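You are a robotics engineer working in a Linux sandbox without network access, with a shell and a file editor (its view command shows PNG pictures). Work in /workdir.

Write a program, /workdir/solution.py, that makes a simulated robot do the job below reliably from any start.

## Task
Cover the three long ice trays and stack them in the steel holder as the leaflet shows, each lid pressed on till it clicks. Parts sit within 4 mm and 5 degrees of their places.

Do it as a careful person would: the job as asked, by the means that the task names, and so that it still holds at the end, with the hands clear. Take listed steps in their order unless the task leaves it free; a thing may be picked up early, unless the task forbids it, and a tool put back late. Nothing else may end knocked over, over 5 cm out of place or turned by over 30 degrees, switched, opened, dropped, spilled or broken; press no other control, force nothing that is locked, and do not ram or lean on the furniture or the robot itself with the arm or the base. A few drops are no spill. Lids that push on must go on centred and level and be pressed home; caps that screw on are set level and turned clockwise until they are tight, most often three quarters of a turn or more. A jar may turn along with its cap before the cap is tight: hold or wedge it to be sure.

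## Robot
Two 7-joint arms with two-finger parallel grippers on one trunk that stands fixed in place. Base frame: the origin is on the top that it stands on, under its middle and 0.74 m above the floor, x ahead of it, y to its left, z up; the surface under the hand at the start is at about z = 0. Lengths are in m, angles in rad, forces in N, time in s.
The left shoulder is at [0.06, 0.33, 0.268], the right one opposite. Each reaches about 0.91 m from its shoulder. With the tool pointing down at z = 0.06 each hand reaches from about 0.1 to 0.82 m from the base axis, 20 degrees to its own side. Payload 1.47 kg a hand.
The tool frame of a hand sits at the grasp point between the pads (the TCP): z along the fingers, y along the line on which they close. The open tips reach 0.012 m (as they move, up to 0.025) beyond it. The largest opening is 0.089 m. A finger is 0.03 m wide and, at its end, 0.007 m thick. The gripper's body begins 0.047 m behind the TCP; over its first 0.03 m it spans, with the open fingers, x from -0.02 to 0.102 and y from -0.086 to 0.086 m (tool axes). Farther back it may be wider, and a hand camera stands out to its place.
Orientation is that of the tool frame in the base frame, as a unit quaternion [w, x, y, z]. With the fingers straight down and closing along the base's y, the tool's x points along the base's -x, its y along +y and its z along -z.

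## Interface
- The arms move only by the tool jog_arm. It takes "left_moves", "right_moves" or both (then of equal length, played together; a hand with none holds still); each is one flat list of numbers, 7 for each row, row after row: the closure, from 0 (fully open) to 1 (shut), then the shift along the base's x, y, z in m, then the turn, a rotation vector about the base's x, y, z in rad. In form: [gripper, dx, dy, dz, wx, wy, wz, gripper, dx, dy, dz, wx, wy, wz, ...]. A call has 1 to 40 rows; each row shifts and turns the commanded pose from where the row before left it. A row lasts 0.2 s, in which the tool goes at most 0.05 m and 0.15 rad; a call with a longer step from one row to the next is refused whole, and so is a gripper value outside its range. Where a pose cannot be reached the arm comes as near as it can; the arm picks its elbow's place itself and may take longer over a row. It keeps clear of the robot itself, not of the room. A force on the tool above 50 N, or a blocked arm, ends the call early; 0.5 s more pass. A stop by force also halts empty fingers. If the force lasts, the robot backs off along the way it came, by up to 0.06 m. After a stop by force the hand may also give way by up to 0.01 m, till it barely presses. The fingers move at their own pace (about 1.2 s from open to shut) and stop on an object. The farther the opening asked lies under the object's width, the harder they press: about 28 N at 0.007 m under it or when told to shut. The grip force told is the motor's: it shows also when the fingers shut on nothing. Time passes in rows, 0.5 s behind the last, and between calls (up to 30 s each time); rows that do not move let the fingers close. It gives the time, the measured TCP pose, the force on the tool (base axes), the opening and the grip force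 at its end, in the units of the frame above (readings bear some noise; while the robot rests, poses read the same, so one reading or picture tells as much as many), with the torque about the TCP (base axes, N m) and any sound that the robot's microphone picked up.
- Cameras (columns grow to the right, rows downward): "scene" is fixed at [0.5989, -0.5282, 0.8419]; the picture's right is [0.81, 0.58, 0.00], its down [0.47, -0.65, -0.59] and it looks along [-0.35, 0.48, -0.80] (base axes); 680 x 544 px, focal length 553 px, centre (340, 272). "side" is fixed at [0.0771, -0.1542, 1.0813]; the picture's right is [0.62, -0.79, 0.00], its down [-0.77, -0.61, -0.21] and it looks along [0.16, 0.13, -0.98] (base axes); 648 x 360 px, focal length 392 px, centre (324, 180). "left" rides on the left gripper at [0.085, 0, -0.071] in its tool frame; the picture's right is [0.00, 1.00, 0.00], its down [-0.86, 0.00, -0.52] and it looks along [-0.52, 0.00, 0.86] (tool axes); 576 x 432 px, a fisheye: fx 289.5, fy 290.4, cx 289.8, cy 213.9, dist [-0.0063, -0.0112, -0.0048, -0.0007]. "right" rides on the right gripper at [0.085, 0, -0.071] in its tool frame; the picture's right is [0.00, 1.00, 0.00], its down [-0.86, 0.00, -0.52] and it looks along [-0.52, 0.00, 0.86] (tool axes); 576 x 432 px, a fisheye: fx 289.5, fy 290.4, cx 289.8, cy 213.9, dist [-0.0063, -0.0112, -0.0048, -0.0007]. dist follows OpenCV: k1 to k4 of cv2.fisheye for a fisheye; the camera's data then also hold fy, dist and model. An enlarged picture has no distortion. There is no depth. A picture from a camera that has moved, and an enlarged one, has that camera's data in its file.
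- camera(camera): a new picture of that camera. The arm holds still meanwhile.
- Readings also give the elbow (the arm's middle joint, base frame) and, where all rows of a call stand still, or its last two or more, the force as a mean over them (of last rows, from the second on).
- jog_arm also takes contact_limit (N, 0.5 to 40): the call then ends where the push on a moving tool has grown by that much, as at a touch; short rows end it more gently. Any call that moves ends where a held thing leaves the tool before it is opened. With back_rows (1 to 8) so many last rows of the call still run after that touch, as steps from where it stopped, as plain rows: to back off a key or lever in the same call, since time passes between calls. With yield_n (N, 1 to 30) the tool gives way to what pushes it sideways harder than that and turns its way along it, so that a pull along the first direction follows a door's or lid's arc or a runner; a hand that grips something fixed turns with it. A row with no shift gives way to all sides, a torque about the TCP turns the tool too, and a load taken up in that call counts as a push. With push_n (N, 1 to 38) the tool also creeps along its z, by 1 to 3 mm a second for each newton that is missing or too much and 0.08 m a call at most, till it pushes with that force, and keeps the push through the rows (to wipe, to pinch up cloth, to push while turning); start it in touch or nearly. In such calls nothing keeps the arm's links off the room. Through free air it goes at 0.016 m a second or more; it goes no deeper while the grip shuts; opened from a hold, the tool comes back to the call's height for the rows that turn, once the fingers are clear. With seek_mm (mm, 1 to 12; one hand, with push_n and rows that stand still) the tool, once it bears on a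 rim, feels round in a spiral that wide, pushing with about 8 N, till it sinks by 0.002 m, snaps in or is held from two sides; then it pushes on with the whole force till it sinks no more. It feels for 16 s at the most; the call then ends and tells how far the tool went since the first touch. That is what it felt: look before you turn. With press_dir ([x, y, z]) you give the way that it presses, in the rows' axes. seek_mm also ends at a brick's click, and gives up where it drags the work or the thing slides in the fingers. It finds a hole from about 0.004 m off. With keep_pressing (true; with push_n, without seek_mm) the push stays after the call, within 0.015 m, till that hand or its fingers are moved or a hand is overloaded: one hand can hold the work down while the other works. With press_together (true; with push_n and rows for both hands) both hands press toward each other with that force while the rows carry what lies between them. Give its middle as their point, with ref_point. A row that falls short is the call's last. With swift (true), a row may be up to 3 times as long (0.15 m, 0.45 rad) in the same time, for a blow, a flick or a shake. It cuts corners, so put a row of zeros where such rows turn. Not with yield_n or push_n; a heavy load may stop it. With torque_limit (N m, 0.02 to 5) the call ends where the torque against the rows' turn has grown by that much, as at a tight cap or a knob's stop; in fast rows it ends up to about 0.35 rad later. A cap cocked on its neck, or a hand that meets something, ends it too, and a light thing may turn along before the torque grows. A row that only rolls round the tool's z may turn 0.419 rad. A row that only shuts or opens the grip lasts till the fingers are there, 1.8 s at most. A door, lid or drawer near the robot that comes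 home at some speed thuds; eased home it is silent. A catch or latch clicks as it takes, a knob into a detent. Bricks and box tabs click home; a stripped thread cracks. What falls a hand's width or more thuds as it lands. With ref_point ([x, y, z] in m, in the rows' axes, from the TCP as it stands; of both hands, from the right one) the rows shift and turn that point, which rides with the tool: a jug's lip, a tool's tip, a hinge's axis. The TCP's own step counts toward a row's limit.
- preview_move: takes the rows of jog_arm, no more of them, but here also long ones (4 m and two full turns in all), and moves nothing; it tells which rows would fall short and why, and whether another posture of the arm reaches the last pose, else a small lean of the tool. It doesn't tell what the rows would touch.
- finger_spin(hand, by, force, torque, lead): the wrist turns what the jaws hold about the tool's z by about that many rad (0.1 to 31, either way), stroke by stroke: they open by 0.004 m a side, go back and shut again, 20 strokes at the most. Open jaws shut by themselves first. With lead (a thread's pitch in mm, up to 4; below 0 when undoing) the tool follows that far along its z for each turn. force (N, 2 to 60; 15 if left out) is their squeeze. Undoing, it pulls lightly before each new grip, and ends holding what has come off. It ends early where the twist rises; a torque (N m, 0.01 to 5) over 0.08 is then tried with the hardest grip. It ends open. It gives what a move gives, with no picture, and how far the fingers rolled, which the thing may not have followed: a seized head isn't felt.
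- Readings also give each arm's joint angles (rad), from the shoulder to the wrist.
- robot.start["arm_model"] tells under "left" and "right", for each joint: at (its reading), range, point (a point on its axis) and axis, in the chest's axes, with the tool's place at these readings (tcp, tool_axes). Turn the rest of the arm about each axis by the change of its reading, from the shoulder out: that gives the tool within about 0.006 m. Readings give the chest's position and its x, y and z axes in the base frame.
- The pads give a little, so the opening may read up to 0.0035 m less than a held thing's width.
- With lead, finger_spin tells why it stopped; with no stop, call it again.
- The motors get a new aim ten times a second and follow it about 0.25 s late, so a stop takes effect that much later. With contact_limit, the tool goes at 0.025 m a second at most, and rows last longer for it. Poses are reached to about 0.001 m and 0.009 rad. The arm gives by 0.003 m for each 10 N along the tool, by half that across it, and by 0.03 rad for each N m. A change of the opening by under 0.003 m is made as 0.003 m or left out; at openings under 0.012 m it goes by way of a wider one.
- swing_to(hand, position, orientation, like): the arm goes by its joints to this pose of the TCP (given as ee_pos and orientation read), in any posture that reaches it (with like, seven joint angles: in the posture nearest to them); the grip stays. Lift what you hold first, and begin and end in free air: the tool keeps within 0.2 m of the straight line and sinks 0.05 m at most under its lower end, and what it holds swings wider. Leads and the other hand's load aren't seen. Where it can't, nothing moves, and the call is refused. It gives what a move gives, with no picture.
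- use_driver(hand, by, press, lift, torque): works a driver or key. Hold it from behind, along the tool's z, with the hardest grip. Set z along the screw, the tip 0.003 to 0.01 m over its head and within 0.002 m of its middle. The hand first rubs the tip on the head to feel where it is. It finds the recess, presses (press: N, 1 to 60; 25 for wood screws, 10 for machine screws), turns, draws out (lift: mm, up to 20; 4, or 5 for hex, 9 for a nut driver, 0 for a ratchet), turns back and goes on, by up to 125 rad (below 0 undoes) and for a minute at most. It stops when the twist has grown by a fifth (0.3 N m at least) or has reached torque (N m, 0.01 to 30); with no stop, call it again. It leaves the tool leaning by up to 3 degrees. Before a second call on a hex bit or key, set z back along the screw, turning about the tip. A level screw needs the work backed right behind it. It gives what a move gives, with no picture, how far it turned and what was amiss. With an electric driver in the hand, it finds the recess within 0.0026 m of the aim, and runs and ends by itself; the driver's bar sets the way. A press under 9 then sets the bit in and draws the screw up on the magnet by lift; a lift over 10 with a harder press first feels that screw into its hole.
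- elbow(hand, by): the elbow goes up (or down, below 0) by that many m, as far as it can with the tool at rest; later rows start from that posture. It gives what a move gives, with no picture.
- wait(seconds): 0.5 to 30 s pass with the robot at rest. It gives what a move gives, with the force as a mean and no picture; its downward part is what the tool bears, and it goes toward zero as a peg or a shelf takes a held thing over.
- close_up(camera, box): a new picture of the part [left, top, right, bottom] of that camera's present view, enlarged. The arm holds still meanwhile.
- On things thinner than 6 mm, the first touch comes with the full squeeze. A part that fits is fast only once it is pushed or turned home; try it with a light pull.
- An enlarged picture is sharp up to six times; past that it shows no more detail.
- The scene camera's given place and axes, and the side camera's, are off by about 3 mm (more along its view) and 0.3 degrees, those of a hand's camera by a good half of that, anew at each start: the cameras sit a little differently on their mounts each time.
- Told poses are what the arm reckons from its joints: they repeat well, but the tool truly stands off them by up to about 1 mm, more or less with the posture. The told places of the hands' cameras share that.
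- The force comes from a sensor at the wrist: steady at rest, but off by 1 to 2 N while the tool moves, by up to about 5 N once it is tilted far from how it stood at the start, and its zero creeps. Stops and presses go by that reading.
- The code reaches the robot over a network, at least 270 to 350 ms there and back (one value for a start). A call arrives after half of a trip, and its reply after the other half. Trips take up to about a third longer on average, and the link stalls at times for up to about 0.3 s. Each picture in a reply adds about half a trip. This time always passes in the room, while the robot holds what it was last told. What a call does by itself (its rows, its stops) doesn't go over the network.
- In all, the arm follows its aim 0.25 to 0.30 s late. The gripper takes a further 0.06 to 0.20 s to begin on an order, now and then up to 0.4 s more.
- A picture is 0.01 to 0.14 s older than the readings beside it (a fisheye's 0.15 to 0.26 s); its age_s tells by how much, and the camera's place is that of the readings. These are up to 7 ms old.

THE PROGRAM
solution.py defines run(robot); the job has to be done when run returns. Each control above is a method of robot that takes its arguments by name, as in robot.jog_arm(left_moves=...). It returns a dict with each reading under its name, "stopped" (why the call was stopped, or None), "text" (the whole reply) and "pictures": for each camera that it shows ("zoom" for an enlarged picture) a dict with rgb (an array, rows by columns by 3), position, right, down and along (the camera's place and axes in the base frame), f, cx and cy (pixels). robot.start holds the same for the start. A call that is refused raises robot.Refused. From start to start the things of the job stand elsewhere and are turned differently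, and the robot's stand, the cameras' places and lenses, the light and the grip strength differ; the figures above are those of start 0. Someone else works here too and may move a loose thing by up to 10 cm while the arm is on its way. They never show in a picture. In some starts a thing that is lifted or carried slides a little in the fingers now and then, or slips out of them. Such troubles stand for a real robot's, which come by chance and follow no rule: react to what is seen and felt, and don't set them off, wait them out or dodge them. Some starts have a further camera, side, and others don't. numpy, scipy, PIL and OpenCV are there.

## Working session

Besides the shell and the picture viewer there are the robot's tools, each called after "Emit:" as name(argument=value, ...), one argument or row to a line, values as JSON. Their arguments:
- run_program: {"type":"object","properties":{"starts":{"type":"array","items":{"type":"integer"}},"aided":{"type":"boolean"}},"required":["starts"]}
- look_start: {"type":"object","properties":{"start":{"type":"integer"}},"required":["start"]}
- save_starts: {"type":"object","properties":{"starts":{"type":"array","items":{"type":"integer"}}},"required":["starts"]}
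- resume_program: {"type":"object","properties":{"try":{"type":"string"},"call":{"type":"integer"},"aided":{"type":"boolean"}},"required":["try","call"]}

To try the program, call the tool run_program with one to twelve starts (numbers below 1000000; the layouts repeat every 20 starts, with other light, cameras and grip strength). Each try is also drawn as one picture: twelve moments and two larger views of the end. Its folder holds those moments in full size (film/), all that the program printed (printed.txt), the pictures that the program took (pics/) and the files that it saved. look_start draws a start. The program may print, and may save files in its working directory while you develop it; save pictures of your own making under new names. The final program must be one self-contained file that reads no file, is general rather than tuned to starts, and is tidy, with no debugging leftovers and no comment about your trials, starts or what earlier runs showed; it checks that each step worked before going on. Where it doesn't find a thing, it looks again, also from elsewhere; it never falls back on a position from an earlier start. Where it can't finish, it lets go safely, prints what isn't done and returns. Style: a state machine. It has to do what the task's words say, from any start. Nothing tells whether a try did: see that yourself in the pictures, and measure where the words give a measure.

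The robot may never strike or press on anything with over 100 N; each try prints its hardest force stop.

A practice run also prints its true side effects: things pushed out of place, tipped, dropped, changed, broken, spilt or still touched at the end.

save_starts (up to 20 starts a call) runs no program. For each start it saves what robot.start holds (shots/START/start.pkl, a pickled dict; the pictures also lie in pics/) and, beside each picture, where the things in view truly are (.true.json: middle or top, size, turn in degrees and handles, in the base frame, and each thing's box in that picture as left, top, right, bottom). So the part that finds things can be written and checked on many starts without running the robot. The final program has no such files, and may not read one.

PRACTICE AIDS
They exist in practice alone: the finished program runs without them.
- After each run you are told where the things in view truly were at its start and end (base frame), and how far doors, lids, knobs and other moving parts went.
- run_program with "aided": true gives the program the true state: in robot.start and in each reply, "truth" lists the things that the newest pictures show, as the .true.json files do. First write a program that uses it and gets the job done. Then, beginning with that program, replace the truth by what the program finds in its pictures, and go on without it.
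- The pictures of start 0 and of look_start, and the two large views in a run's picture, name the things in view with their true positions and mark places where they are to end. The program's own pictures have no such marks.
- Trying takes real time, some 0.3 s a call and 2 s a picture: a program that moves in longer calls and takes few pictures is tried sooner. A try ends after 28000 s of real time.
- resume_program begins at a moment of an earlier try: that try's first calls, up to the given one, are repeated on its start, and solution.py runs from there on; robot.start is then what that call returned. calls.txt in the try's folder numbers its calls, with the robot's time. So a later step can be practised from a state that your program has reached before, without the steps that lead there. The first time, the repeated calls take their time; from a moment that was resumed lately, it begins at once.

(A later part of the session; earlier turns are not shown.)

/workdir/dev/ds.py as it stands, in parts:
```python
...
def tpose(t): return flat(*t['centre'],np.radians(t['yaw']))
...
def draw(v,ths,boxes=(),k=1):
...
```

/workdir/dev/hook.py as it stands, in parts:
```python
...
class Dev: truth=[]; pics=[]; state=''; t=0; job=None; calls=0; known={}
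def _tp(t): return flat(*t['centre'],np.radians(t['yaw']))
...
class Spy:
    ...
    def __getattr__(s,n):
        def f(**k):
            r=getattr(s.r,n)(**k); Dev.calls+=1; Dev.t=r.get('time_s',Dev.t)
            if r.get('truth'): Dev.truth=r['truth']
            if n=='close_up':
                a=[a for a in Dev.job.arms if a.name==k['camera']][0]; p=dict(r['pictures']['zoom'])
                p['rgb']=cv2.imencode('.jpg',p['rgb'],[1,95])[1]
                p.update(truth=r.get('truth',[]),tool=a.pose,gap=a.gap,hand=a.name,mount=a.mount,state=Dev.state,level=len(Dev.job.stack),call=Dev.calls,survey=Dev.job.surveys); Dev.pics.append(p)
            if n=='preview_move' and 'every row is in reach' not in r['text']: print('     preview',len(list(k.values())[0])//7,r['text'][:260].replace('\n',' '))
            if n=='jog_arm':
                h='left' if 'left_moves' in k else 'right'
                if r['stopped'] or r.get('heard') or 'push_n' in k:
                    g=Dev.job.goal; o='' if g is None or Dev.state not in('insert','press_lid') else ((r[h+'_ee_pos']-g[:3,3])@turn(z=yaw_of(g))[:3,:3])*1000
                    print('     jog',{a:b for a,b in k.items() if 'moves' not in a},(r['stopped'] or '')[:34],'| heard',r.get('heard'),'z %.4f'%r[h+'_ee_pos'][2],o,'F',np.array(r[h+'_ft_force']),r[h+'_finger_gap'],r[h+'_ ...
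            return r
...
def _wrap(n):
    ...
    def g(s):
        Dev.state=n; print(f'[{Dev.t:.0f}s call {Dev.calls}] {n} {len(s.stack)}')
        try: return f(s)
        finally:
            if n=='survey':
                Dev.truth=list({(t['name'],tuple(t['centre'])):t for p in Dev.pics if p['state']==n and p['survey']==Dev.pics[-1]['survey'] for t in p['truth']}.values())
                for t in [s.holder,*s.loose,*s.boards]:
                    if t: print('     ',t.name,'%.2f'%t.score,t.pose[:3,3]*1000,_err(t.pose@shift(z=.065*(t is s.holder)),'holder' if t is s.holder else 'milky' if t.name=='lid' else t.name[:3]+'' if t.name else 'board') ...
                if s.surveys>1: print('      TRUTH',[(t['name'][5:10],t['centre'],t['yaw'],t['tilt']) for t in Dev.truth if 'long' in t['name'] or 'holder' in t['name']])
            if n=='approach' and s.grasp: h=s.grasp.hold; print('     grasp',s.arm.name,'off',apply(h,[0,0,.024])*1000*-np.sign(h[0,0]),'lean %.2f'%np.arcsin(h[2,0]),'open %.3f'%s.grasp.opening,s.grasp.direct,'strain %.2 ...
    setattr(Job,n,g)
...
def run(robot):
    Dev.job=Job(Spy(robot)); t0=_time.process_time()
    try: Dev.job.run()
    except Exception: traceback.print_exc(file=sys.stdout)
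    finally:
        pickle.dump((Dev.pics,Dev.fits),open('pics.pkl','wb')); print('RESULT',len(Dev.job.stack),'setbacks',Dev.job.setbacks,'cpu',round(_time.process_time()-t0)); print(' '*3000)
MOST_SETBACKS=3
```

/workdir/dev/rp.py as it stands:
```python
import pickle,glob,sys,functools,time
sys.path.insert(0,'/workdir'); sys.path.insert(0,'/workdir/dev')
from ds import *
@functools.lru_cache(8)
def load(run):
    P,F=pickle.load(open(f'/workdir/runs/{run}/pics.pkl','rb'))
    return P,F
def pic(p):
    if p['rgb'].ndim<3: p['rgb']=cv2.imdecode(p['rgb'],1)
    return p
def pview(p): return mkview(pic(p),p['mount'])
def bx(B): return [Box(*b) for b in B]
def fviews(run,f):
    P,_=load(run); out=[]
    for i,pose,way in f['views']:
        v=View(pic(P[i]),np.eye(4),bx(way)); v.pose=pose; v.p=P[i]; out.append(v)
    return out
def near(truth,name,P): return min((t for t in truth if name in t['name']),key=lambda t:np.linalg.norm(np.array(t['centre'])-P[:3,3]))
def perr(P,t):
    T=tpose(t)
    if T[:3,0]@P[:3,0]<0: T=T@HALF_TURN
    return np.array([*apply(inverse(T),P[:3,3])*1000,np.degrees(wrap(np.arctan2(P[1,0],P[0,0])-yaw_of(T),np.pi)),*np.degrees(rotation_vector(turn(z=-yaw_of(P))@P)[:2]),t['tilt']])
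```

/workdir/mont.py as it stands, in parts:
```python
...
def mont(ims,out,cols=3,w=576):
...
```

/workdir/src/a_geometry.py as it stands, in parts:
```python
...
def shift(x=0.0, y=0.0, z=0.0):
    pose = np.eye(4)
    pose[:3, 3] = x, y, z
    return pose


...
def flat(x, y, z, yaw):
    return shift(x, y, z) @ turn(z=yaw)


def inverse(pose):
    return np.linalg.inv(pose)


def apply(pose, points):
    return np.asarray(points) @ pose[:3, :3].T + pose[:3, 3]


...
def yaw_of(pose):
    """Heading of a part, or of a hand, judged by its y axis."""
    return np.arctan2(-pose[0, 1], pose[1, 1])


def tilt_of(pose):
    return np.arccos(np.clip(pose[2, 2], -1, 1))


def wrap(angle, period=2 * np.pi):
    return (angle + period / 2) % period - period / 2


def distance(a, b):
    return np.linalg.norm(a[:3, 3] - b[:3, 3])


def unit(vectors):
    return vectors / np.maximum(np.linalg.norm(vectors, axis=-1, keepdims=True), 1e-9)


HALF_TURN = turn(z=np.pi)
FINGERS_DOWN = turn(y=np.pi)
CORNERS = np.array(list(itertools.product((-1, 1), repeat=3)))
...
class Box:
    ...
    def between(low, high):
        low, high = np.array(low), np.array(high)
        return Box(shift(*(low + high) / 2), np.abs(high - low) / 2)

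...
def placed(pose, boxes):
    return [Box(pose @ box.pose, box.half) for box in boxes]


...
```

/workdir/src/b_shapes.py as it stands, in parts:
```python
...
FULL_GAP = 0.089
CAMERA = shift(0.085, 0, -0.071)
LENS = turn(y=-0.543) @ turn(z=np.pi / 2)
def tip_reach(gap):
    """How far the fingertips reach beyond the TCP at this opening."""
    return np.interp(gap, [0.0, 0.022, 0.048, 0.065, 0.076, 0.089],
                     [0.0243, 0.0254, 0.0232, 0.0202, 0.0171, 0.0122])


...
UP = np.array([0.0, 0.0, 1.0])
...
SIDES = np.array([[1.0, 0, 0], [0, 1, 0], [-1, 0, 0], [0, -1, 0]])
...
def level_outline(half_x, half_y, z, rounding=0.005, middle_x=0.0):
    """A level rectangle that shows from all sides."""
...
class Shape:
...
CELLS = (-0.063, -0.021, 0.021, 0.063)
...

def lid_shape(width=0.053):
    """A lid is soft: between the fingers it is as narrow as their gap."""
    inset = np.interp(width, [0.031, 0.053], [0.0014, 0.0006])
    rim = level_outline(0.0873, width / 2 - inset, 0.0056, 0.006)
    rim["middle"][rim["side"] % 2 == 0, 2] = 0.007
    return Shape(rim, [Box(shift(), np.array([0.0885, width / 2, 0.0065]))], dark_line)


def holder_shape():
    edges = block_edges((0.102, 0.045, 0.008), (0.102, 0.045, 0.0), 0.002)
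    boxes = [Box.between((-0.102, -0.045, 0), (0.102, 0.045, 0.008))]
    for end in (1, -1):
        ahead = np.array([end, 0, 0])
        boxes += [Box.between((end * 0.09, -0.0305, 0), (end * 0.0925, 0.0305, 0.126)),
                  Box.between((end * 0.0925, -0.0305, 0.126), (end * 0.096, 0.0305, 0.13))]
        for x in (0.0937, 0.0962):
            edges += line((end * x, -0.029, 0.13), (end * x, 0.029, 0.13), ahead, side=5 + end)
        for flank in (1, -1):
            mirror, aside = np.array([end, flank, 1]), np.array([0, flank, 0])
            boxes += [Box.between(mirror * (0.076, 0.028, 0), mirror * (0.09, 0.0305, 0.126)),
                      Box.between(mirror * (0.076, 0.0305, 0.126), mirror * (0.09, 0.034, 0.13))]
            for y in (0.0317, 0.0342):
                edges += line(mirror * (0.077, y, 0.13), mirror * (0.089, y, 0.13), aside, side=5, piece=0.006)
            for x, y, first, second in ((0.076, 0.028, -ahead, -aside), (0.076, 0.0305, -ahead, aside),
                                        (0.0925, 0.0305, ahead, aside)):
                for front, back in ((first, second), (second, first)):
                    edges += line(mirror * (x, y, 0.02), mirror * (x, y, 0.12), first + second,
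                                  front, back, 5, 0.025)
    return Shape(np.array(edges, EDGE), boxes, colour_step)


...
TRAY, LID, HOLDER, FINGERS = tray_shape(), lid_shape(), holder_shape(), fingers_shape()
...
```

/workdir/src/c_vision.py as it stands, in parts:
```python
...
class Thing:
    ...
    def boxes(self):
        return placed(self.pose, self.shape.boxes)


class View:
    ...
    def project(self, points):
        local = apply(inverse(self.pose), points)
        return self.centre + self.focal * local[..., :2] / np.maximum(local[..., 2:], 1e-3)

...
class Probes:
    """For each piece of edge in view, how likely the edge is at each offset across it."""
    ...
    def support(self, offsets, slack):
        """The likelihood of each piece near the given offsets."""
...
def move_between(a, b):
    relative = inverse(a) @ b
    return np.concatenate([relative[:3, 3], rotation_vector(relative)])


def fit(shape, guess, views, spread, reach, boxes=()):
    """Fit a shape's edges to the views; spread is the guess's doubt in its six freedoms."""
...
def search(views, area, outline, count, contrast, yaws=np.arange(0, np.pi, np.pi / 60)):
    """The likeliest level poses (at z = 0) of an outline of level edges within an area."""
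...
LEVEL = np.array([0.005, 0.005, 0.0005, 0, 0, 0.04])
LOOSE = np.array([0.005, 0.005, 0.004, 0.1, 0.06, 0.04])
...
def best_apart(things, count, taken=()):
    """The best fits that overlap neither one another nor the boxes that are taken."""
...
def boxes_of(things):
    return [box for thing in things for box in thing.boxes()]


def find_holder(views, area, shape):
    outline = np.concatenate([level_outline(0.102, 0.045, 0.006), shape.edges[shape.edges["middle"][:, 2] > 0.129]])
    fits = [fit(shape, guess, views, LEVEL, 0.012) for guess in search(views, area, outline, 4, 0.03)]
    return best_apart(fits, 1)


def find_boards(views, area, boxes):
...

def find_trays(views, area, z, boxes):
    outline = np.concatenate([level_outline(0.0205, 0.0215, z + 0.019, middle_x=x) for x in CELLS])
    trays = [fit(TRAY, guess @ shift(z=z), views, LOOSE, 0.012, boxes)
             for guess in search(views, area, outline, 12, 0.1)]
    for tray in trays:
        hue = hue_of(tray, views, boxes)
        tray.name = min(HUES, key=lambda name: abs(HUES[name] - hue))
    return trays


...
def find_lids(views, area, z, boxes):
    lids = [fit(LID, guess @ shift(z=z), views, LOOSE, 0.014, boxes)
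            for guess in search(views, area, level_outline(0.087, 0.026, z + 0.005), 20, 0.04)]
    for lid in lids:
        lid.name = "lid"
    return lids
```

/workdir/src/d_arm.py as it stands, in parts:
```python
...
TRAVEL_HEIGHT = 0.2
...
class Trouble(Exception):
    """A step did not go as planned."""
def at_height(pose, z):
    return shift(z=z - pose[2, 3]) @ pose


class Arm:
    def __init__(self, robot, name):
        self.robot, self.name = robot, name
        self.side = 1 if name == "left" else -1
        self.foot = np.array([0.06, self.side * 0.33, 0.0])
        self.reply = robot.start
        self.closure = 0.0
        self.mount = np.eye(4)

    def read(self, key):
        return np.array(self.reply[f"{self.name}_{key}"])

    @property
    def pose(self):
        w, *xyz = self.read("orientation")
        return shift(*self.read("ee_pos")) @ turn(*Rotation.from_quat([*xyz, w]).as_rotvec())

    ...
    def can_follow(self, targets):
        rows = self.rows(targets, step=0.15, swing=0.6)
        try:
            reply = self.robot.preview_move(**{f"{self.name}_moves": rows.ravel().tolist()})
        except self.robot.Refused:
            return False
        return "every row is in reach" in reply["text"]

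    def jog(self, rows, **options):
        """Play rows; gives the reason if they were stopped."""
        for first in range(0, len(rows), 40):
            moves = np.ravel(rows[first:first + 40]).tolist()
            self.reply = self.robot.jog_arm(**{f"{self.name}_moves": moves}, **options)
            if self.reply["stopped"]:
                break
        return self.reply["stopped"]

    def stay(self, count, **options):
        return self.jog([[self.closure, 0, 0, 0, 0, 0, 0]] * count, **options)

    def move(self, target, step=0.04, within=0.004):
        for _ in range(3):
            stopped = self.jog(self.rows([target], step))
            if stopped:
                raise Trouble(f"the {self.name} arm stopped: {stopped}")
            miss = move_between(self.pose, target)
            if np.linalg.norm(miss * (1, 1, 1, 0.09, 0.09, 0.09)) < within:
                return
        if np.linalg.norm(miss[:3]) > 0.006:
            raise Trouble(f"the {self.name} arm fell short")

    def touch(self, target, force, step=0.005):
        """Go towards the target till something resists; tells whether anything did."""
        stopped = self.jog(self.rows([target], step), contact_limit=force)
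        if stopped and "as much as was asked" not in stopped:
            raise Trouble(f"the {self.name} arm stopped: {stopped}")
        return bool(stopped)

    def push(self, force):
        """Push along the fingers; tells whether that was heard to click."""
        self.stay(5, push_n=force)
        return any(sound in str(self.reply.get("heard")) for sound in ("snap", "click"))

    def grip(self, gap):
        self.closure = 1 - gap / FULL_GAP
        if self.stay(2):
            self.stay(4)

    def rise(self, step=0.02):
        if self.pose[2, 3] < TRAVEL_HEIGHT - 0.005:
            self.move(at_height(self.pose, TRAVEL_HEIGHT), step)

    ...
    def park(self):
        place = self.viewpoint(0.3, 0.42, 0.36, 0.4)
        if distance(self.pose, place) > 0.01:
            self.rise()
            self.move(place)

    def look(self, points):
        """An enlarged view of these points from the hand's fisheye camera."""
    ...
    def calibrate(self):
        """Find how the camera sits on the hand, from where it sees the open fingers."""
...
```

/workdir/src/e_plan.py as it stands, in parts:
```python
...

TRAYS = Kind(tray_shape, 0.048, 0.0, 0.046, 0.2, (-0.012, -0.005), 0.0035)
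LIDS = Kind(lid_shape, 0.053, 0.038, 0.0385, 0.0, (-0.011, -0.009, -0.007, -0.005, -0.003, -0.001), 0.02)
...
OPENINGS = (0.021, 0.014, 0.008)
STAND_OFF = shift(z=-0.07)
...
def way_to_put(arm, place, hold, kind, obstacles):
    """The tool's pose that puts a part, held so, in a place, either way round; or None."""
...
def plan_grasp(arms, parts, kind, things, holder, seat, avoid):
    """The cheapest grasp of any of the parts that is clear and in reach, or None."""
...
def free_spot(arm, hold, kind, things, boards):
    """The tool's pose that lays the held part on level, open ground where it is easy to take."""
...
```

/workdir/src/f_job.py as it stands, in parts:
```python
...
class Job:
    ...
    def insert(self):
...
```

View /tmp/m.png

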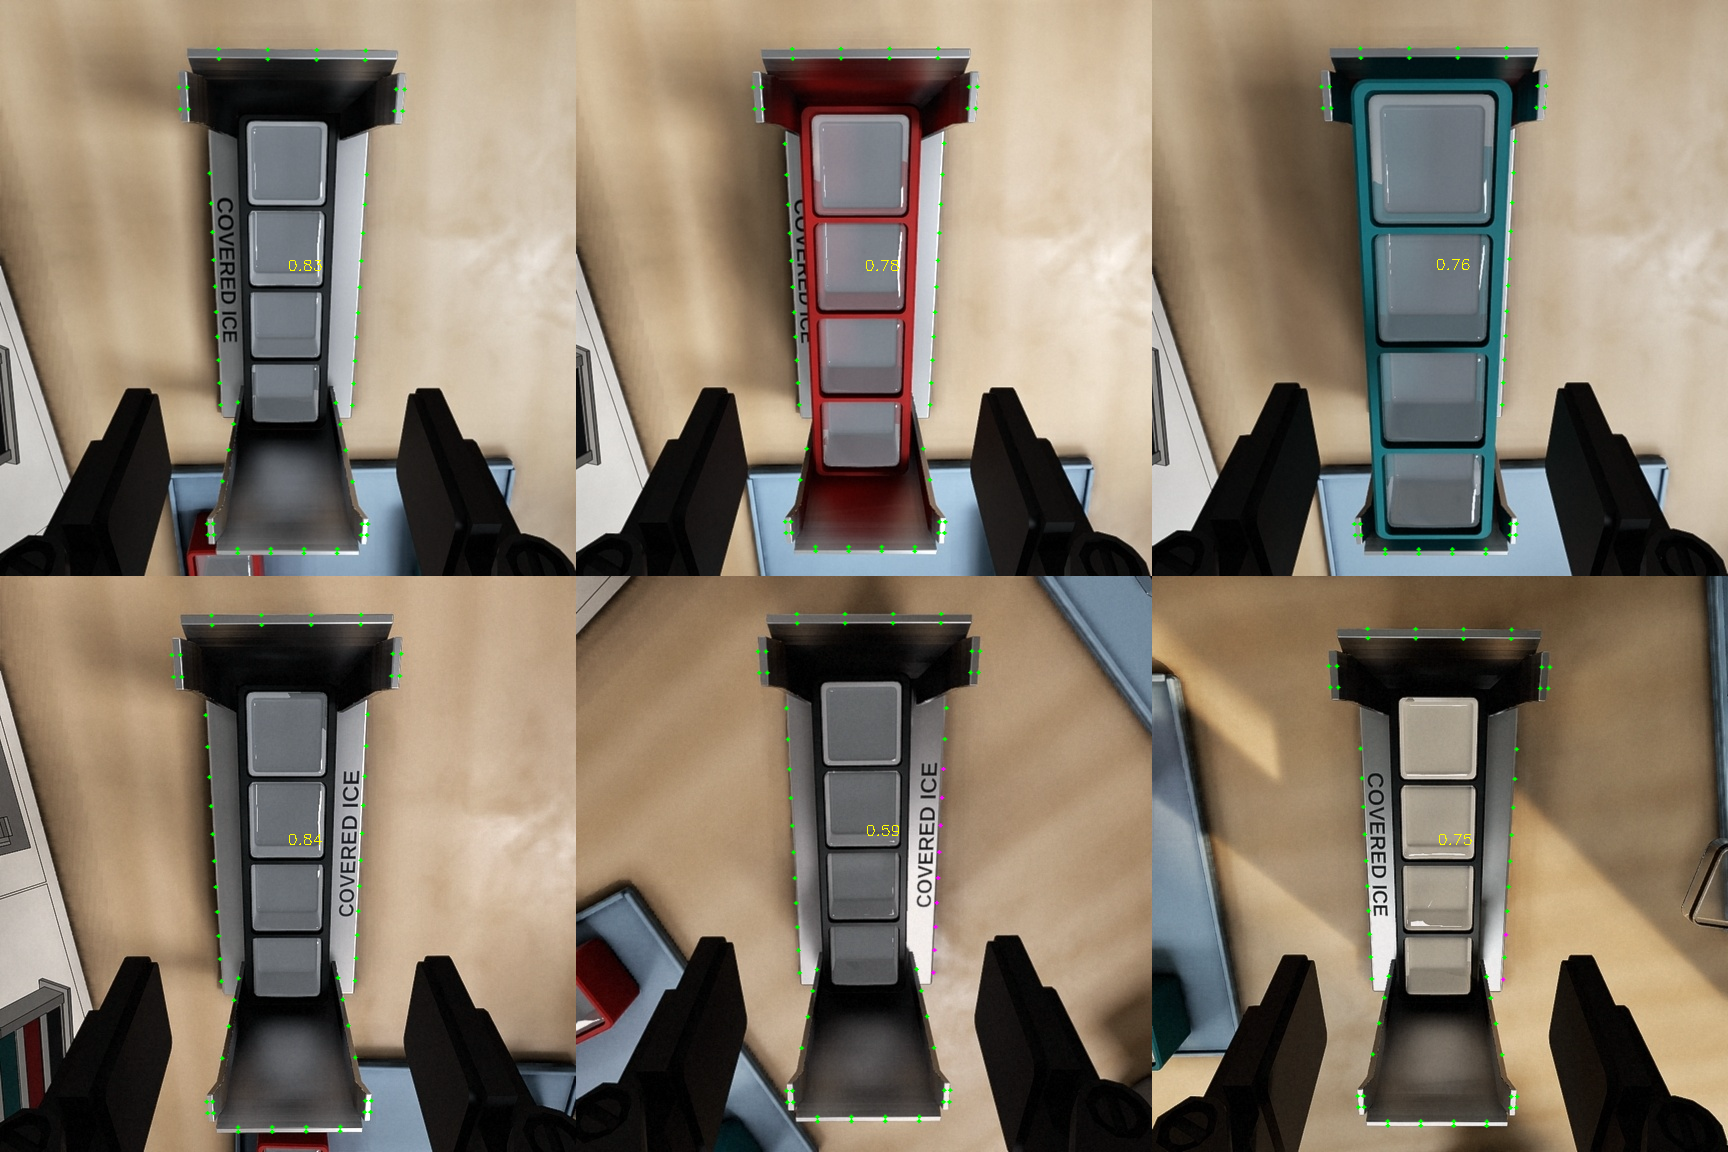

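```bash
cd /workdir && cat > /tmp/a.py <<'E'
import sys; sys.path.insert(0,'/workdir/dev')
from rp import *
# support of lid edges against the angle from which they are seen; level against loose tray fits
rows=[]
for s in range(20,26):
    run=f'016_start{s}'; P,F=load(run)
    S=[p for p in P if p['state']=='survey' and p['survey']==0]; V=[pview(p) for p in S]
    T=list({(t['name'],tuple(t['centre'])):t for p in S for t in p['truth']}.values())
    H=Thing(HOLDER,tpose([t for t in T if 'holder' in t['name']][0])@shift(z=-.065)).boxes()
    jobs=[(fit(LID,tpose(t),V,LOOSE,0.014,H),V) for t in T if 'milky' in t['name']]
    jobs+=[(fit(LID,f['guess'],fviews(run,f),f['spread'],f['reach'],H),fviews(run,f)) for f in F if f['who']=='approach' and f['name']=='milky']
    for r,W in jobs:
        Q=Probes(LID,r.pose,W,0.003,H); su=Q.support(np.zeros(len(Q.sides)),0.001)
        for pt,sd,vi,q in zip(Q.points,Q.sides,Q.view_index,su):
            d=(W[vi].pose[:3,3]-pt)@r.pose[:3,:3]; rows.append((np.degrees(np.arctan2(d@SIDES[sd],d[2])),np.linalg.norm(d),q))
    for t in T:
        if 'ice tray' in t['name'] and 'long' in t['name']:
            a=fit(TRAY,tpose(t)@shift(.002,.002,-.002),V,LOOSE,0.012,H); b=fit(TRAY,tpose(t)@shift(.002,.002,-.002),V,LOOSE*(1,1,1,0,0,1),0.012,H)
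            print(s,t['name'],'%.2f %.2f'%(a.score,b.score),perr(a.pose,t),perr(b.pose,t)[:4])
R=np.array(rows)
for a in range(-80,80,10):
    print(a,*['%4d %.2f'%(m.sum(),R[m,2].mean() if m.any() else 0) for lo,hi in((0,.28),(.28,.4),(.4,.5),(.5,1)) for m in [(R[:,0]>=a)&(R[:,0]<a+10)&(R[:,1]>lo)&(R[:,1]<=hi)]],sep=' | ')
E
python3 /tmp/a.py
```

```text
20 long black ice tray 0.55 0.54 [-0.85 -0.48 -0.96  0.4  -1.06  0.19  0.  ] [-0.79 -0.4  -1.12  0.39]
20 long red ice tray 0.70 0.70 [-1.79  1.43 -0.52  0.4   1.14  0.33  0.  ] [-1.7   1.24 -0.52  0.31]
20 long teal ice tray 0.58 0.59 [-0.98 -0.38 -1.23  0.09 -1.72  0.67  0.  ] [-0.73 -0.57 -1.54  0.39]
21 long black ice tray 0.67 0.63 [-0.47 -1.49 -0.09  0.21 -2.18  0.37  0.  ] [-0.46 -0.87  0.04  0.19]
21 long red ice tray 0.71 0.69 [-0.69 -0.61  0.16  0.24  1.33  0.58  0.  ] [-0.63 -0.69  0.2   0.16]
21 long teal ice tray 0.58 0.58 [-1.17 -0.68 -0.05  0.   -0.42  0.48  0.  ] [-1.11 -0.65 -0.13  0.28]
22 long black ice tray 0.55 0.52 [-1.14  0.53 -0.56  0.02  1.54  0.09  0.  ] [-1.12  0.25 -0.5   0.05]
22 long red ice tray 0.71 0.72 [-0.88  0.02 -0.3  -0.05 -0.67  0.23  0.  ] [-0.82  0.18 -0.33 -0.05]
22 long teal ice tray 0.47 0.50 [-0.26 -1.09 -1.27 -0.01 -2.76  0.49  0.  ] [-0.13 -0.39 -0.81  0.18]
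23 long black ice tray 0.59 0.53 [ 0.11  0.75 -0.03 -0.37  3.35 -0.22  0.  ] [ 0.05  0.07 -0.26 -0.38]
23 long red ice tray 0.72 0.69 [ 0.38  0.1  -0.48 -0.35  1.67  0.05  0.  ] [ 0.38 -0.02 -0.38 -0.32]
23 long teal ice tray 0.63 0.59 [ 0.25  0.17 -0.29 -0.38  4.19  0.22  0.  ] [ 0.47 -0.92 -1.06 -0.4 ]
24 long black ice tray 0.57 0.57 [ 0.48 -1.98  0.69  0.15  0.68  0.06  0.  ] [ 0.5  -2.09  0.71  0.13]
24 long red ice tray 0.69 0.68 [ 1.12 -1.98  0.25  0.17  0.59 -0.14  0.  ] [ 1.1  -2.11  0.34  0.18]
24 long teal ice tray 0.62 0.60 [ 1.02 -1.35  0.88  0.12  3.46  0.15  0.  ] [ 1.01 -2.26  0.23  0.21]
25 long black ice tray 0.78 0.75 [-0.24 -0.34 -0.52  0.06  3.07 -0.26  0.  ] [-0.23 -1.11 -0.13 -0.02]
25 long red ice tray 0.85 0.83 [-0.18 -0.29 -0.42  0.05  0.51 -0.08  0.  ] [-0.2  -0.38 -0.34  0.06]
25 long teal ice tray 0.72 0.67 [ 0.1  -0.08 -0.7  -0.18  4.03  0.35  0.  ] [ 0.25 -0.64 -0.72  0.14]
-80 |    0 0.00 |    0 0.00 |    0 0.00 |    0 0.00
-70 |    9 0.15 |    0 0.00 |    0 0.00 |   12 0.15
-60 |    3 0.98 |    0 0.00 |   64 0.91 |   11 0.56
-50 |   27 0.90 |    0 0.00 |  166 0.88 |    0 0.00
-40 |    0 0.00 |   87 0.92 |  267 0.92 |    5 1.00
-30 |    0 0.00 |  536 0.92 |  187 0.96 |    2 0.63
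-20 |  120 0.74 |  368 0.79 |   95 0.80 |   15 0.78
-10 |  219 0.77 |  309 0.53 |   40 0.53 |    1 0.94
0 |    0 0.00 |  533 0.37 |   74 0.50 |    2 0.64
10 |   12 0.98 |  674 0.78 |  125 0.81 |    1 0.70
20 |    0 0.00 |  355 0.79 |   91 0.91 |    0 0.00
30 |    0 0.00 |   78 0.92 |  104 0.92 |    0 0.00
40 |    0 0.00 |    9 0.96 |  105 0.95 |    3 0.07
50 |    0 0.00 |    0 0.00 |   15 0.95 |   11 0.79
60 |    0 0.00 |    0 0.00 |   12 0.96 |    0 0.00
70 |    0 0.00 |    0 0.00 |    0 0.00 |    0 0.00
```

```bash
cd /workdir && cat > /tmp/a.py <<'E'
import sys; sys.path.insert(0,'/workdir/dev')
from rp import *
run='016_start23'; P,F=load(run)
S=[p for p in P if p['state']=='survey' and p['survey']==0]; V=[pview(p) for p in S]
T=list({(t['name'],tuple(t['centre'])):t for p in S for t in p['truth']}.values())
t=[t for t in T if 'teal' in t['name']][0]
b=fit(TRAY,tpose(t),V,LOOSE*(1,1,0.1,0,0,1),0.012)
n=[len(Probes(TRAY,b.pose,[v],0.003).sides) for v in V]; print(n); ims=[]
for i in np.argsort(n)[::-1][:4]:
    v=V[i]; k=3; im=draw(v,[b],k=k); u=v.project(apply(b.pose,CORNERS*(.095,.035,.02)))*k
    a=np.clip(u.min(0),0,550*k).astype(int); c=np.clip(u.max(0),50,576*k).astype(int); ims.append(im[a[1]:c[1],a[0]:c[0]])
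mont(ims,'/tmp/m.png',4,430)
E
python3 /tmp/a.py
```

```text
[43, 51, 0, 0, 19, 56, 0, 0, 14, 15, 3, 0, 9, 56, 14, 0, 0, 0, 0, 0, 0, 0, 0, 0, 0, 0, 0, 0, 0, 0, 0, 0]
```

View /tmp/m.png

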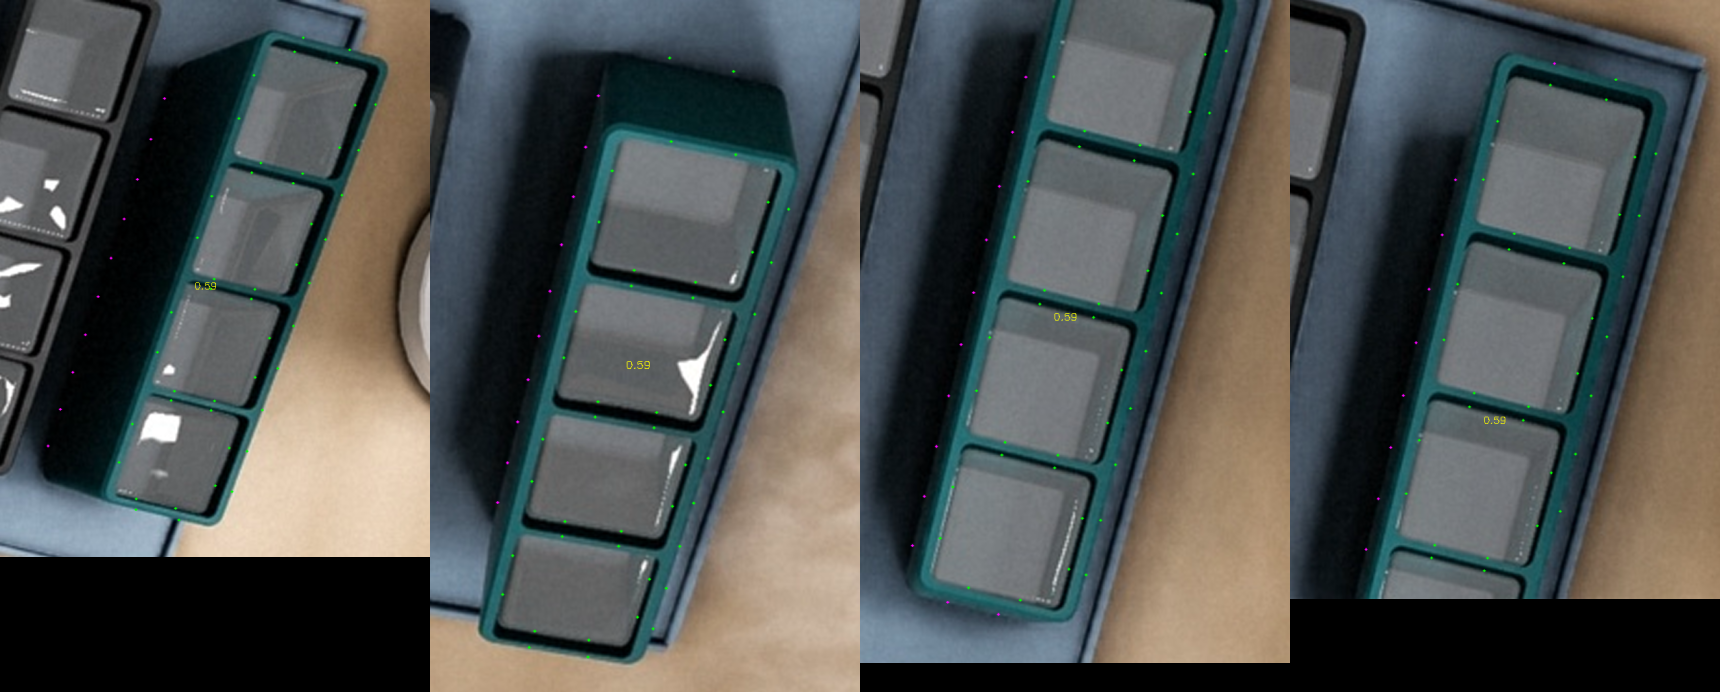

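```bash
cd /workdir && cp -r src src_v1 && python3 - <<'E'
import re
def sub(f,a,b):
    s=open(f).read(); assert s.count(a)==1,(f,a,s.count(a)); open(f,'w').write(s.replace(a,b))
s=open('src/b_shapes.py').read()
i=s.index('def lid_shape'); j=s.index('def holder_shape')
s=s[:i]+'''def lid_shape(width=0.053):
    """A lid's rim shows only when it is seen somewhat aslant. Between the fingers it is as narrow as their gap."""
    inset = np.interp(width, [0.031, 0.053], [0.0014, 0.0006])
    inside = level_outline(0.0873, width / 2 - inset, 0.0046, 0.006)
    inside["middle"][inside["side"] % 2 == 0, 2] = 0.006
    outside = inside.copy()
    outside["front"] = outside["out"] - 0.16 * UP
    inside["front"], inside["back"] = inside["out"] + 1.6 * UP, inside["out"] + 0.08 * UP
    return Shape(np.concatenate([inside, outside]), [Box(shift(), np.array([0.0885, width / 2, 0.0065]))], dark_line)


'''+s[j:]
open('src/b_shapes.py','w').write(s)
sub('src/c_vision.py','''def find_trays(views, area, z, boxes):
    outline = np.concatenate([level_outline(0.0205, 0.0215, z + 0.019, middle_x=x) for x in CELLS])
    trays = [fit(TRAY, guess @ shift(z=z), views, LOOSE, 0.012, boxes)
             for guess in search(views, area, outline, 12, 0.1)]
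''','''def fit_tray(guess, views, boxes):
    """A small tilt does not show for certain, so such a tray is taken to stand level."""
    tray = fit(TRAY, guess, views, LOOSE, 0.012, boxes)
    if tray.score > 0.35 and tilt_of(tray.pose) < 0.11:
        level = flat(*tray.pose[:3, 3], yaw_of(tray.pose))
        tray.pose = fit(TRAY, level, views, np.array([0.002, 0.002, 0.002, 0, 0, 0.02]), 0.004, boxes).pose
    return tray


def find_trays(views, area, z, boxes):
    outline = np.concatenate([level_outline(0.0205, 0.0215, z + 0.019, middle_x=x) for x in CELLS])
    trays = [fit_tray(guess @ shift(z=z), views, boxes) for guess in search(views, area, outline, 12, 0.1)]
''')
s=open('src/d_arm.py').read()
i=s.index('    def jog('); j=s.index('    def rise(')
s=s[:i]+'''    def jog(self, rows, **options):
        """Play rows; tells whether a touch, or something shifting in the fingers, stopped them."""
        for first in range(0, len(rows), 40):
            moves = np.ravel(rows[first:first + 40]).tolist()
            self.reply = self.robot.jog_arm(**{f"{self.name}_moves": moves}, **options)
            self.heard_click |= any(sound in str(self.reply.get("heard")) for sound in ("snap", "click"))
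            if self.load and not self.holds(self.load):
                raise Trouble("the part slipped out of the fingers")
            stopped = self.reply["stopped"]
            if stopped and not any(harmless in stopped for harmless in ("as much as was asked", "left the tool")):
                raise Trouble(f"the {self.name} arm was {stopped}")
            if stopped:
                return True
        return False

    def stay(self, count, **options):
        return self.jog([[self.closure, 0, 0, 0, 0, 0, 0]] * count, **options)

    def move(self, *targets, step=0.04, within=0.004):
        for target in targets:
            for _ in range(4):
                self.jog(self.rows([target], step))
                miss = np.linalg.norm(move_between(self.pose, target) * (1, 1, 1, 0.09, 0.09, 0.09))
                if miss < within:
                    break
            if miss > 0.008:
                raise Trouble(f"the {self.name} arm fell short")

    def touch(self, target, force, step=0.005, tries=2):
        """Go towards the target till something resists, and does so again; tells whether anything did."""
        for attempt in range(tries):
            before = self.pose
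            if not self.jog(self.rows([target], step), contact_limit=force):
                return False
            if attempt and distance(before, self.pose) < 0.001:
                break
            step = min(step, 0.0015)
        return True

    def grip(self, gap):
        self.load, self.closure = None, 1 - gap / FULL_GAP
        if self.stay(2):
            self.stay(4)

    def holds(self, kind):
        return kind.held_gap - 0.006 < self.gap < kind.width + 0.004 and self.read("grasp_force") > 0.6

'''+s[j:]
s=s.replace("""        self.mount = np.eye(4)

    def read""","""        self.mount = np.eye(4)
        self.load = None         # the kind of part between the fingers
        self.heard_click = False

    def read""").replace("self.move(at_height(self.pose, TRAVEL_HEIGHT), step)","self.move(at_height(self.pose, TRAVEL_HEIGHT), step=step)")
open('src/d_arm.py','w').write(s)
sub('src/e_plan.py','(-0.012, -0.005), 0.0035)','(-0.012, -0.005), 0.016)')
E
cat > src/f_job.py <<'E'


# ------------------------------------------------------------------ the job

LEAFLET_ORDER = ("black tray", "lid", "red tray", "lid", "teal tray", "lid")
SEAT_HEIGHTS = (0.028, 0.0465, 0.0705, 0.089, 0.113, 0.1315)
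WORK_AREA = ((0.04, -0.64), (0.64, 0.64))
VIEWPOINTS = (((0.3, 0.42, 0.36, 0.4), (0.48, 0.34, 0.35, 0.4), (0.46, 0.06, 0.34, 0.1), (0.22, 0.08, 0.34, 0.1)),
              ((0.27, 0.5, 0.4, 0.5), (0.5, 0.48, 0.4, 0.5), (0.4, 0.2, 0.42, 0.3), (0.3, 0.0, 0.38, 0.1)))
PRESS_FORCES = (10, 18, 25, 32, 38)
MOST_SETBACKS = 14


class State(Enum):
    PREPARE = auto()
    SURVEY = auto()
    PLAN = auto()
    SIGHT_HOLDER = auto()
    APPROACH = auto()
    PICK = auto()
    CARRY = auto()
    INSERT = auto()
    SET_DOWN = auto()
    CHECK_TRAY = auto()
    CENTRE_TRAY = auto()
    PRESS_LID = auto()
    ADVANCE = auto()
    SET_ASIDE = auto()
    RECOVER = auto()
    GIVE_UP = auto()
    END = auto()


def surroundings(thing, margin):
    """Corners of the space round a thing, to aim a picture at."""
    corners = np.concatenate([box.corners() for box in thing.shape.boxes])
    extra = (margin, margin, 0)
    return apply(thing.pose, Box.between(corners.min(0) - extra, corners.max(0) + extra).corners())


class Job:
    """Each state is the method of the same name, and gives the state that follows."""

    def __init__(self, robot):
        self.robot = robot
        self.arms = [Arm(robot, "left"), Arm(robot, "right")]
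        self.arm = self.arms[0]
        self.holder, self.boards, self.loose = None, [], []
        self.stack = []          # the finished parts, posed in the holder's frame
        self.unfinished = None   # the wanted part, once it has been let go in the holder
        self.grasp = None
        self.hold = None         # the tool's pose in the frame of the part that it holds
        self.goal = None         # the tool's pose with that part on its seat
        self.failed_grasps = []
        self.surveys = self.nudges = self.setbacks = 0

    def run(self):
        state = State.PREPARE
        while state is not State.END:
            try:
                state = getattr(self, state.name.lower())()
            except (Trouble, self.robot.Refused) as trouble:
                print(f"{state.name.lower()}: {trouble}")
                self.setbacks += 1
                state = State.RECOVER if self.setbacks < MOST_SETBACKS else State.GIVE_UP

    # what is known

    @property
    def wanted(self):
        return LEAFLET_ORDER[len(self.stack)]

    @property
    def kind(self):
        return LIDS if self.wanted == "lid" else TRAYS

    @property
    def seat(self):
        """Where the wanted part belongs: a lid right on its tray, a tray near the holder's middle."""
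        x, y, *_, yaw = move_between(shift(), self.stack[-1].pose) if self.stack else np.zeros(6)
        share = 1 if self.kind is LIDS else 0.5
        return at_height(self.holder.pose @ flat(share * x, share * y, 0, share * yaw), SEAT_HEIGHTS[len(self.stack)])

    def stacked(self):
        return [Thing(part.shape, self.holder.pose @ part.pose) for part in self.stack]

    def things(self):
        return [self.holder, *self.boards, *self.loose, *self.stacked()]

    def filled_holder(self, count):
        """The holder's shape with so many parts in it."""
        parts = [Box(shift(z=z), (LID if name == "lid" else TRAY).half)
                 for name, z in zip(LEAFLET_ORDER[:count], SEAT_HEIGHTS)]
        return Shape(HOLDER.edges, HOLDER.boxes + parts, HOLDER.likelihood)

    # measuring

    def scan(self, arm):
        """Views of this arm's side of the table; the slanting ones show the clear lids."""
        views = []
        for viewpoint in VIEWPOINTS[self.surveys % 2]:
            target = arm.viewpoint(*viewpoint)
            if not arm.can_follow([target]):
                continue
            arm.move(target)
            for x, y in itertools.product((0.21, 0.45), (0.13, 0.43)):
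                tile = Box(shift(x, arm.side * y, 0.02), np.array([0.14, 0.16, 0]))
                if unit(apply(inverse(target @ CAMERA @ LENS), tile.pose[:3, 3]))[2] > 0.6:
                    views.append(arm.look(tile.corners()))
        arm.park()
        return views

    def measure_hold(self):
        """See how the part lies in the fingers now, as it may have slid."""
        width = min((self.kind.held_gap, self.kind.width), key=lambda each: abs(each - self.arm.gap))
        part = Thing(self.kind.shape(width), self.arm.pose @ inverse(self.hold))
        view = self.arm.look(surroundings(part, 0.012))
        seen = fit(part.shape, part.pose, [view], np.array([0.004, 0.0005, 0.006, 0.015, 0.07, 0.006]), 0.016)
        if seen.score < 0.35:
            raise Trouble(f"the {self.wanted} does not show in the hand as it should")
        self.hold = inverse(seen.pose) @ self.arm.pose

    def measure_holder(self, count):
        """Look down into the holder with the empty hand; gives the view."""
        view = self.arm.look(surroundings(self.holder, 0.005))
        seen = fit(self.filled_holder(count), self.holder.pose, [view], LEVEL / 2, 0.007)
        if seen.score < 0.4:
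            raise Trouble("the holder is not where it was")
        self.holder.pose = at_height(seen.pose, 0)
        return view

    def measure_tray(self, index, view):
        """The pose, in the holder's frame, of the tray that should be on this seat."""
        seat = self.holder.pose @ shift(z=SEAT_HEIGHTS[index])
        seen = fit(TRAY, seat, [view], np.array([0.003, 0.003, 0.001, 0.02, 0.02, 0.02]), 0.008, self.holder.boxes())
        if seen.score < 0.55:
            raise Trouble(f"the {LEAFLET_ORDER[index]} is not in the holder as it should be")
        return inverse(self.holder.pose) @ seen.pose

    # handling

    def take(self, tool):
        """Go down round the wanted part and grip it."""
        if self.arm.touch(tool, 4) and distance(self.arm.pose, tool) > 0.003:
            raise Trouble("the fingers met something")
        self.arm.grip(self.kind.squeeze)
        if not self.arm.holds(self.kind):
            raise Trouble(f"the fingers missed the {self.wanted}")
        self.arm.load, self.unfinished = self.kind, None

    def let_go(self):
        self.arm.grip(self.kind.width + OPENINGS[1])

    def lay_down(self):
        self.arm.rise()
        tool = free_spot(self.arm, self.grasp.hold, self.kind, self.things(), self.boards)
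        if tool is None:
            tool = self.grasp.part.pose @ self.grasp.hold
        self.arm.move(at_height(tool, TRAVEL_HEIGHT))
        if not self.arm.touch(shift(z=0.015) @ tool, 4):
            self.arm.touch(shift(z=-0.001) @ tool, 4, step=0.0015)
        self.let_go()

    # states

    def prepare(self):
        for arm in self.arms:
            arm.park()
        for arm in self.arms:
            for viewpoint in VIEWPOINTS[1]:
                if arm.calibrate():
                    break
                arm.move(arm.viewpoint(*viewpoint))
            arm.park()
        return State.SURVEY

    def survey(self):
        views = [view for arm in self.arms for view in self.scan(arm)]
        self.surveys += 1
        found = find_holder(views, WORK_AREA, self.filled_holder(len(self.stack)))
        if not found or found[0].score < 0.45:
            raise Trouble("the holder is not to be seen")
        self.holder = Thing(HOLDER, at_height(found[0].pose, 0))
        solid = boxes_of([self.holder, *self.stacked()])
        trays = [tray for tray in find_trays(views, WORK_AREA, 0.026, solid) if tray.score > 0.45]
        trays = best_apart(trays, 3 - (len(self.stack) + 1) // 2, solid)
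        solid += boxes_of(trays)
        lids = [lid for lid in find_lids(views, WORK_AREA, 0.018, solid) if lid.score > 0.52]
        self.loose = trays + best_apart(lids, 3 - len(self.stack) // 2, solid)
        self.boards = [board for board in find_boards(views, WORK_AREA, solid) if board.score > 0.5]
        return State.PLAN

    def plan(self):
        parts = [part for part in self.loose if part.name == self.wanted]
        if not parts:
            raise Trouble(f"no {self.wanted} is to be seen")
        self.grasp = plan_grasp(self.arms, parts, self.kind, self.things(), self.holder, self.seat, self.failed_grasps)
        if self.grasp is None:
            raise Trouble(f"there is no way to take the {self.wanted}")
        self.arm, self.hold = self.grasp.arm, self.grasp.hold
        self.arm.grip(self.grasp.opening)
        return State.SIGHT_HOLDER if self.grasp.direct else State.APPROACH

    def sight_holder(self):
        """Measure the seat with the hand that will put the part in, standing as it will then."""
        self.goal = way_to_put(self.arm, self.seat, self.hold, self.kind, self.holder.boxes())
        self.arm.move(at_height(self.goal, TRAVEL_HEIGHT))
        view = self.measure_holder(len(self.stack))
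        if self.kind is LIDS:
            self.stack[-1].pose = self.measure_tray(len(self.stack) - 1, view)
        return State.APPROACH

    def approach(self):
        part = self.grasp.part
        ready = part.pose @ self.hold @ STAND_OFF
        self.arm.move(at_height(ready, max(TRAVEL_HEIGHT, ready[2, 3])))
        if self.arm.touch(ready, 6):
            raise Trouble("something is in the hand's way")
        view = self.arm.look(surroundings(part, 0.025))
        seen = fit(part.shape, part.pose, [view], np.array([0.004, 0.004, 0.0003, 0.005, 0.005, 0.02]), 0.01,
                   self.holder.boxes())
        if seen.score < 0.45:
            raise Trouble(f"the {self.wanted} is not where it was")
        part.pose = seen.pose
        return State.PICK

    def pick(self):
        tool = self.grasp.part.pose @ self.hold
        self.failed_grasps.append(tool)
        self.arm.move(tool @ shift(z=-0.05), within=0.001)
        self.take(tool)
        self.loose.remove(self.grasp.part)
        self.arm.rise()
        self.failed_grasps.pop()
        return State.CARRY if self.grasp.direct else State.SET_ASIDE

    def carry(self):
        """Bring the part over the holder, and see on the way that the holder still stands there."""
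        over = at_height(self.goal, TRAVEL_HEIGHT)
        beside = min((over @ shift(y=y) for y in (0.08, -0.08)), key=lambda each: distance(each, self.arm.pose))
        self.arm.move(beside)
        view = self.arm.look(surroundings(self.holder, 0.005))
        view.in_the_way += placed(beside @ inverse(self.hold), self.kind.shape(self.arm.gap + 0.004).boxes)
        if fit(self.filled_holder(len(self.stack)), self.holder.pose, [view], LEVEL / 4, 0.004).score < 0.3:
            return State.SET_ASIDE
        self.arm.move(over)
        return State.INSERT

    def insert(self):
        self.measure_hold()
        goal = way_to_put(self.arm, self.seat, self.hold, self.kind, self.holder.boxes())
        if goal is None:
            return State.SET_ASIDE
        self.goal, self.arm.heard_click = goal, False
        self.arm.move(at_height(goal, TRAVEL_HEIGHT - 0.01), within=0.0005)
        self.arm.touch(shift(z=0.016) @ goal, 5, tries=5)
        if self.arm.pose[2, 3] - goal[2, 3] > 0.02:
            raise Trouble(f"the {self.wanted} did not go down into the holder")
        return State.SET_DOWN

    def set_down(self):
        self.arm.move(at_height(self.goal, max(self.arm.pose[2, 3], self.goal[2, 3] + 0.006)), within=0.0004)
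        if not self.arm.touch(shift(z=-0.008) @ self.goal, 4, step=0.0015, tries=5):
            raise Trouble(f"the {self.wanted} came to rest on nothing")
        self.let_go()
        self.unfinished = Thing(self.kind.shape(), self.seat, name=self.wanted)
        return State.PRESS_LID if self.kind is LIDS else State.CHECK_TRAY

    def check_tray(self):
        level = len(self.stack)
        self.arm.rise()
        pose = self.measure_tray(level, self.measure_holder(level + 1))
        self.unfinished.pose = self.holder.pose @ pose
        x, y, z, *turns = np.abs(move_between(shift(z=SEAT_HEIGHTS[level]), pose))
        miss = max(np.hypot(x, y), z, 0.08 * max(turns))
        if miss > 0.0012 and self.nudges < 2:
            return State.CENTRE_TRAY
        if miss > 0.003:
            raise Trouble(f"the {self.wanted} is not on its seat")
        self.stack.append(Thing(TRAY, pose))
        return State.ADVANCE

    def centre_tray(self):
        """Take the tray again as it was let go, to shift it by what it is off."""
        self.nudges += 1
        self.take(self.goal)
        self.hold = inverse(self.unfinished_pose) @ self.goal
        self.goal = self.seat @ self.hold
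        return State.SET_DOWN

    def press_lid(self):
        """Press on the lid's middle with the fingertips, harder and harder, till it clicks."""
        gap = 0.02
        hold = shift(z=0.004 + tip_reach(gap)) @ FINGERS_DOWN
        tool = min((self.seat @ flip @ hold for flip in (shift(), HALF_TURN)),
                   key=lambda each: np.linalg.norm(move_between(self.arm.pose, each)))
        self.arm.move(at_height(self.arm.pose, tool[2, 3] + 0.03), step=0.01)
        self.arm.grip(gap)
        self.arm.move(shift(z=0.025) @ tool, within=0.001)
        self.arm.touch(shift(z=-0.004) @ tool, 3, step=0.0015)
        if self.arm.pose[2, 3] - tool[2, 3] > 0.012:
            raise Trouble("the lid does not lie on its tray")
        for force in PRESS_FORCES:
            self.arm.stay(5, push_n=force)
            if self.arm.heard_click:
                self.stack.append(Thing(LID, inverse(self.holder.pose) @ self.seat))
                return State.ADVANCE
        raise Trouble("the lid did not click")

    def advance(self):
        self.unfinished, self.failed_grasps, self.nudges = None, [], 0
        self.arm.park()
        if len(self.stack) < len(LEAFLET_ORDER):
            return State.PLAN
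        print("All three trays are covered and stacked.")
        return State.END

    def set_aside(self):
        """Lay the held part down, to take it anew in a better way."""
        self.lay_down()
        return State.RECOVER

    def recover(self):
        if self.arm.load and self.arm.holds(self.arm.load):
            return State.SET_ASIDE
        self.arm.grip(max(self.arm.gap, 0.06))
        self.arm.park()
        return State.SURVEY if len(self.stack) < len(LEAFLET_ORDER) else State.ADVANCE

    def give_up(self):
        print("Not done:", ", ".join(LEAFLET_ORDER[len(self.stack):]))
        return State.END


def run(robot):
    Job(robot).run()
E
python3 - <<'E'
def sub(f,a,b):
    s=open(f).read(); assert s.count(a)==1,(f,a,s.count(a)); open(f,'w').write(s.replace(a,b))
sub('/workdir/src/f_job.py','''        self.take(self.goal)
        self.hold = inverse(self.unfinished_pose) @ self.goal
        self.goal = self.seat @ self.hold
''','''        stands = flat(*self.unfinished.pose[:2, 3], self.seat[2, 3], yaw_of(self.unfinished.pose))
        self.take(self.goal)
        self.hold = inverse(stands) @ self.goal
        self.goal = self.seat @ self.hold
''')
sub('/workdir/dev/hook.py',"('insert','press_lid')","('insert','set_down','press_lid')")
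sub('/workdir/dev/hook.py',"(r['stopped'] or '')[:34]","(r['stopped'] or '')[11:62]")
sub('/workdir/dev/hook.py',"if n=='approach' and s.grasp","if n=='plan' and s.grasp")
sub('/workdir/dev/hook.py',"        pickle.dump(","""        try:
            T=Dev.job.robot.camera(camera='scene').get('truth') or []
            H=[_tp(t) for t in T if 'holder' in t['name']]
            print('FINAL',[(*(apply(inverse(H[0]),t['centre'])[:2]*1000).round(1).tolist(),round(t['centre'][2]*1000),round(np.degrees(wrap(np.radians(t['yaw'])-yaw_of(H[0]),np.pi))),t['tilt']) for t in sorted(T,key=lambda t:t['centre'][2]) if 'long' in t['name']])
        except Exception: pass
        pickle.dump(""")
E
cat /tmp/g.py; ./build.sh dev/hook.py
```

```text
import sys; sys.path.insert(0,'/workdir/dev')
from ds import *
def near(ts,P): return min(ts,key=lambda t:distance(tpose(t),P))
def show(F,ts): return [(round(f.score,2).item(),int(np.linalg.norm(err(f.pose,near(ts,f.pose))[:2]))) for f in F]
for run in [f'010_start{s}' for s in range(30,33)]+[f'009_start{s}' for s in (21,)]:
    V,T=views(run,'survey'); t0=time.time()
    A=((0.05,-0.62),(0.62,0.62))
    H=find_holder(V,((0.05,-.35),(.6,.35)),HOLDER); hb=boxes_of(H)
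    TR=best_apart(find_trays(V,A,0.028,hb),4,hb)
    L=best_apart(find_lids(V,A,0.02,hb+boxes_of(TR[:3])),4,hb+boxes_of(TR[:3]))
    B=find_boards(V,A,hb+boxes_of(TR[:3]))
    print(run[-2:],*show(H,things(T,'holder')),'T',*show(TR,things(T,'ice tray')),[(near(things(T,'ice tray'),f.pose)['name'][5],round(float(hue_of(f,V,hb)),2)) for f in TR[:3]],'L',*show(L,things(T,'milky')),'B',*show(B,things(T,'board')),round(time.time()-t0))
```

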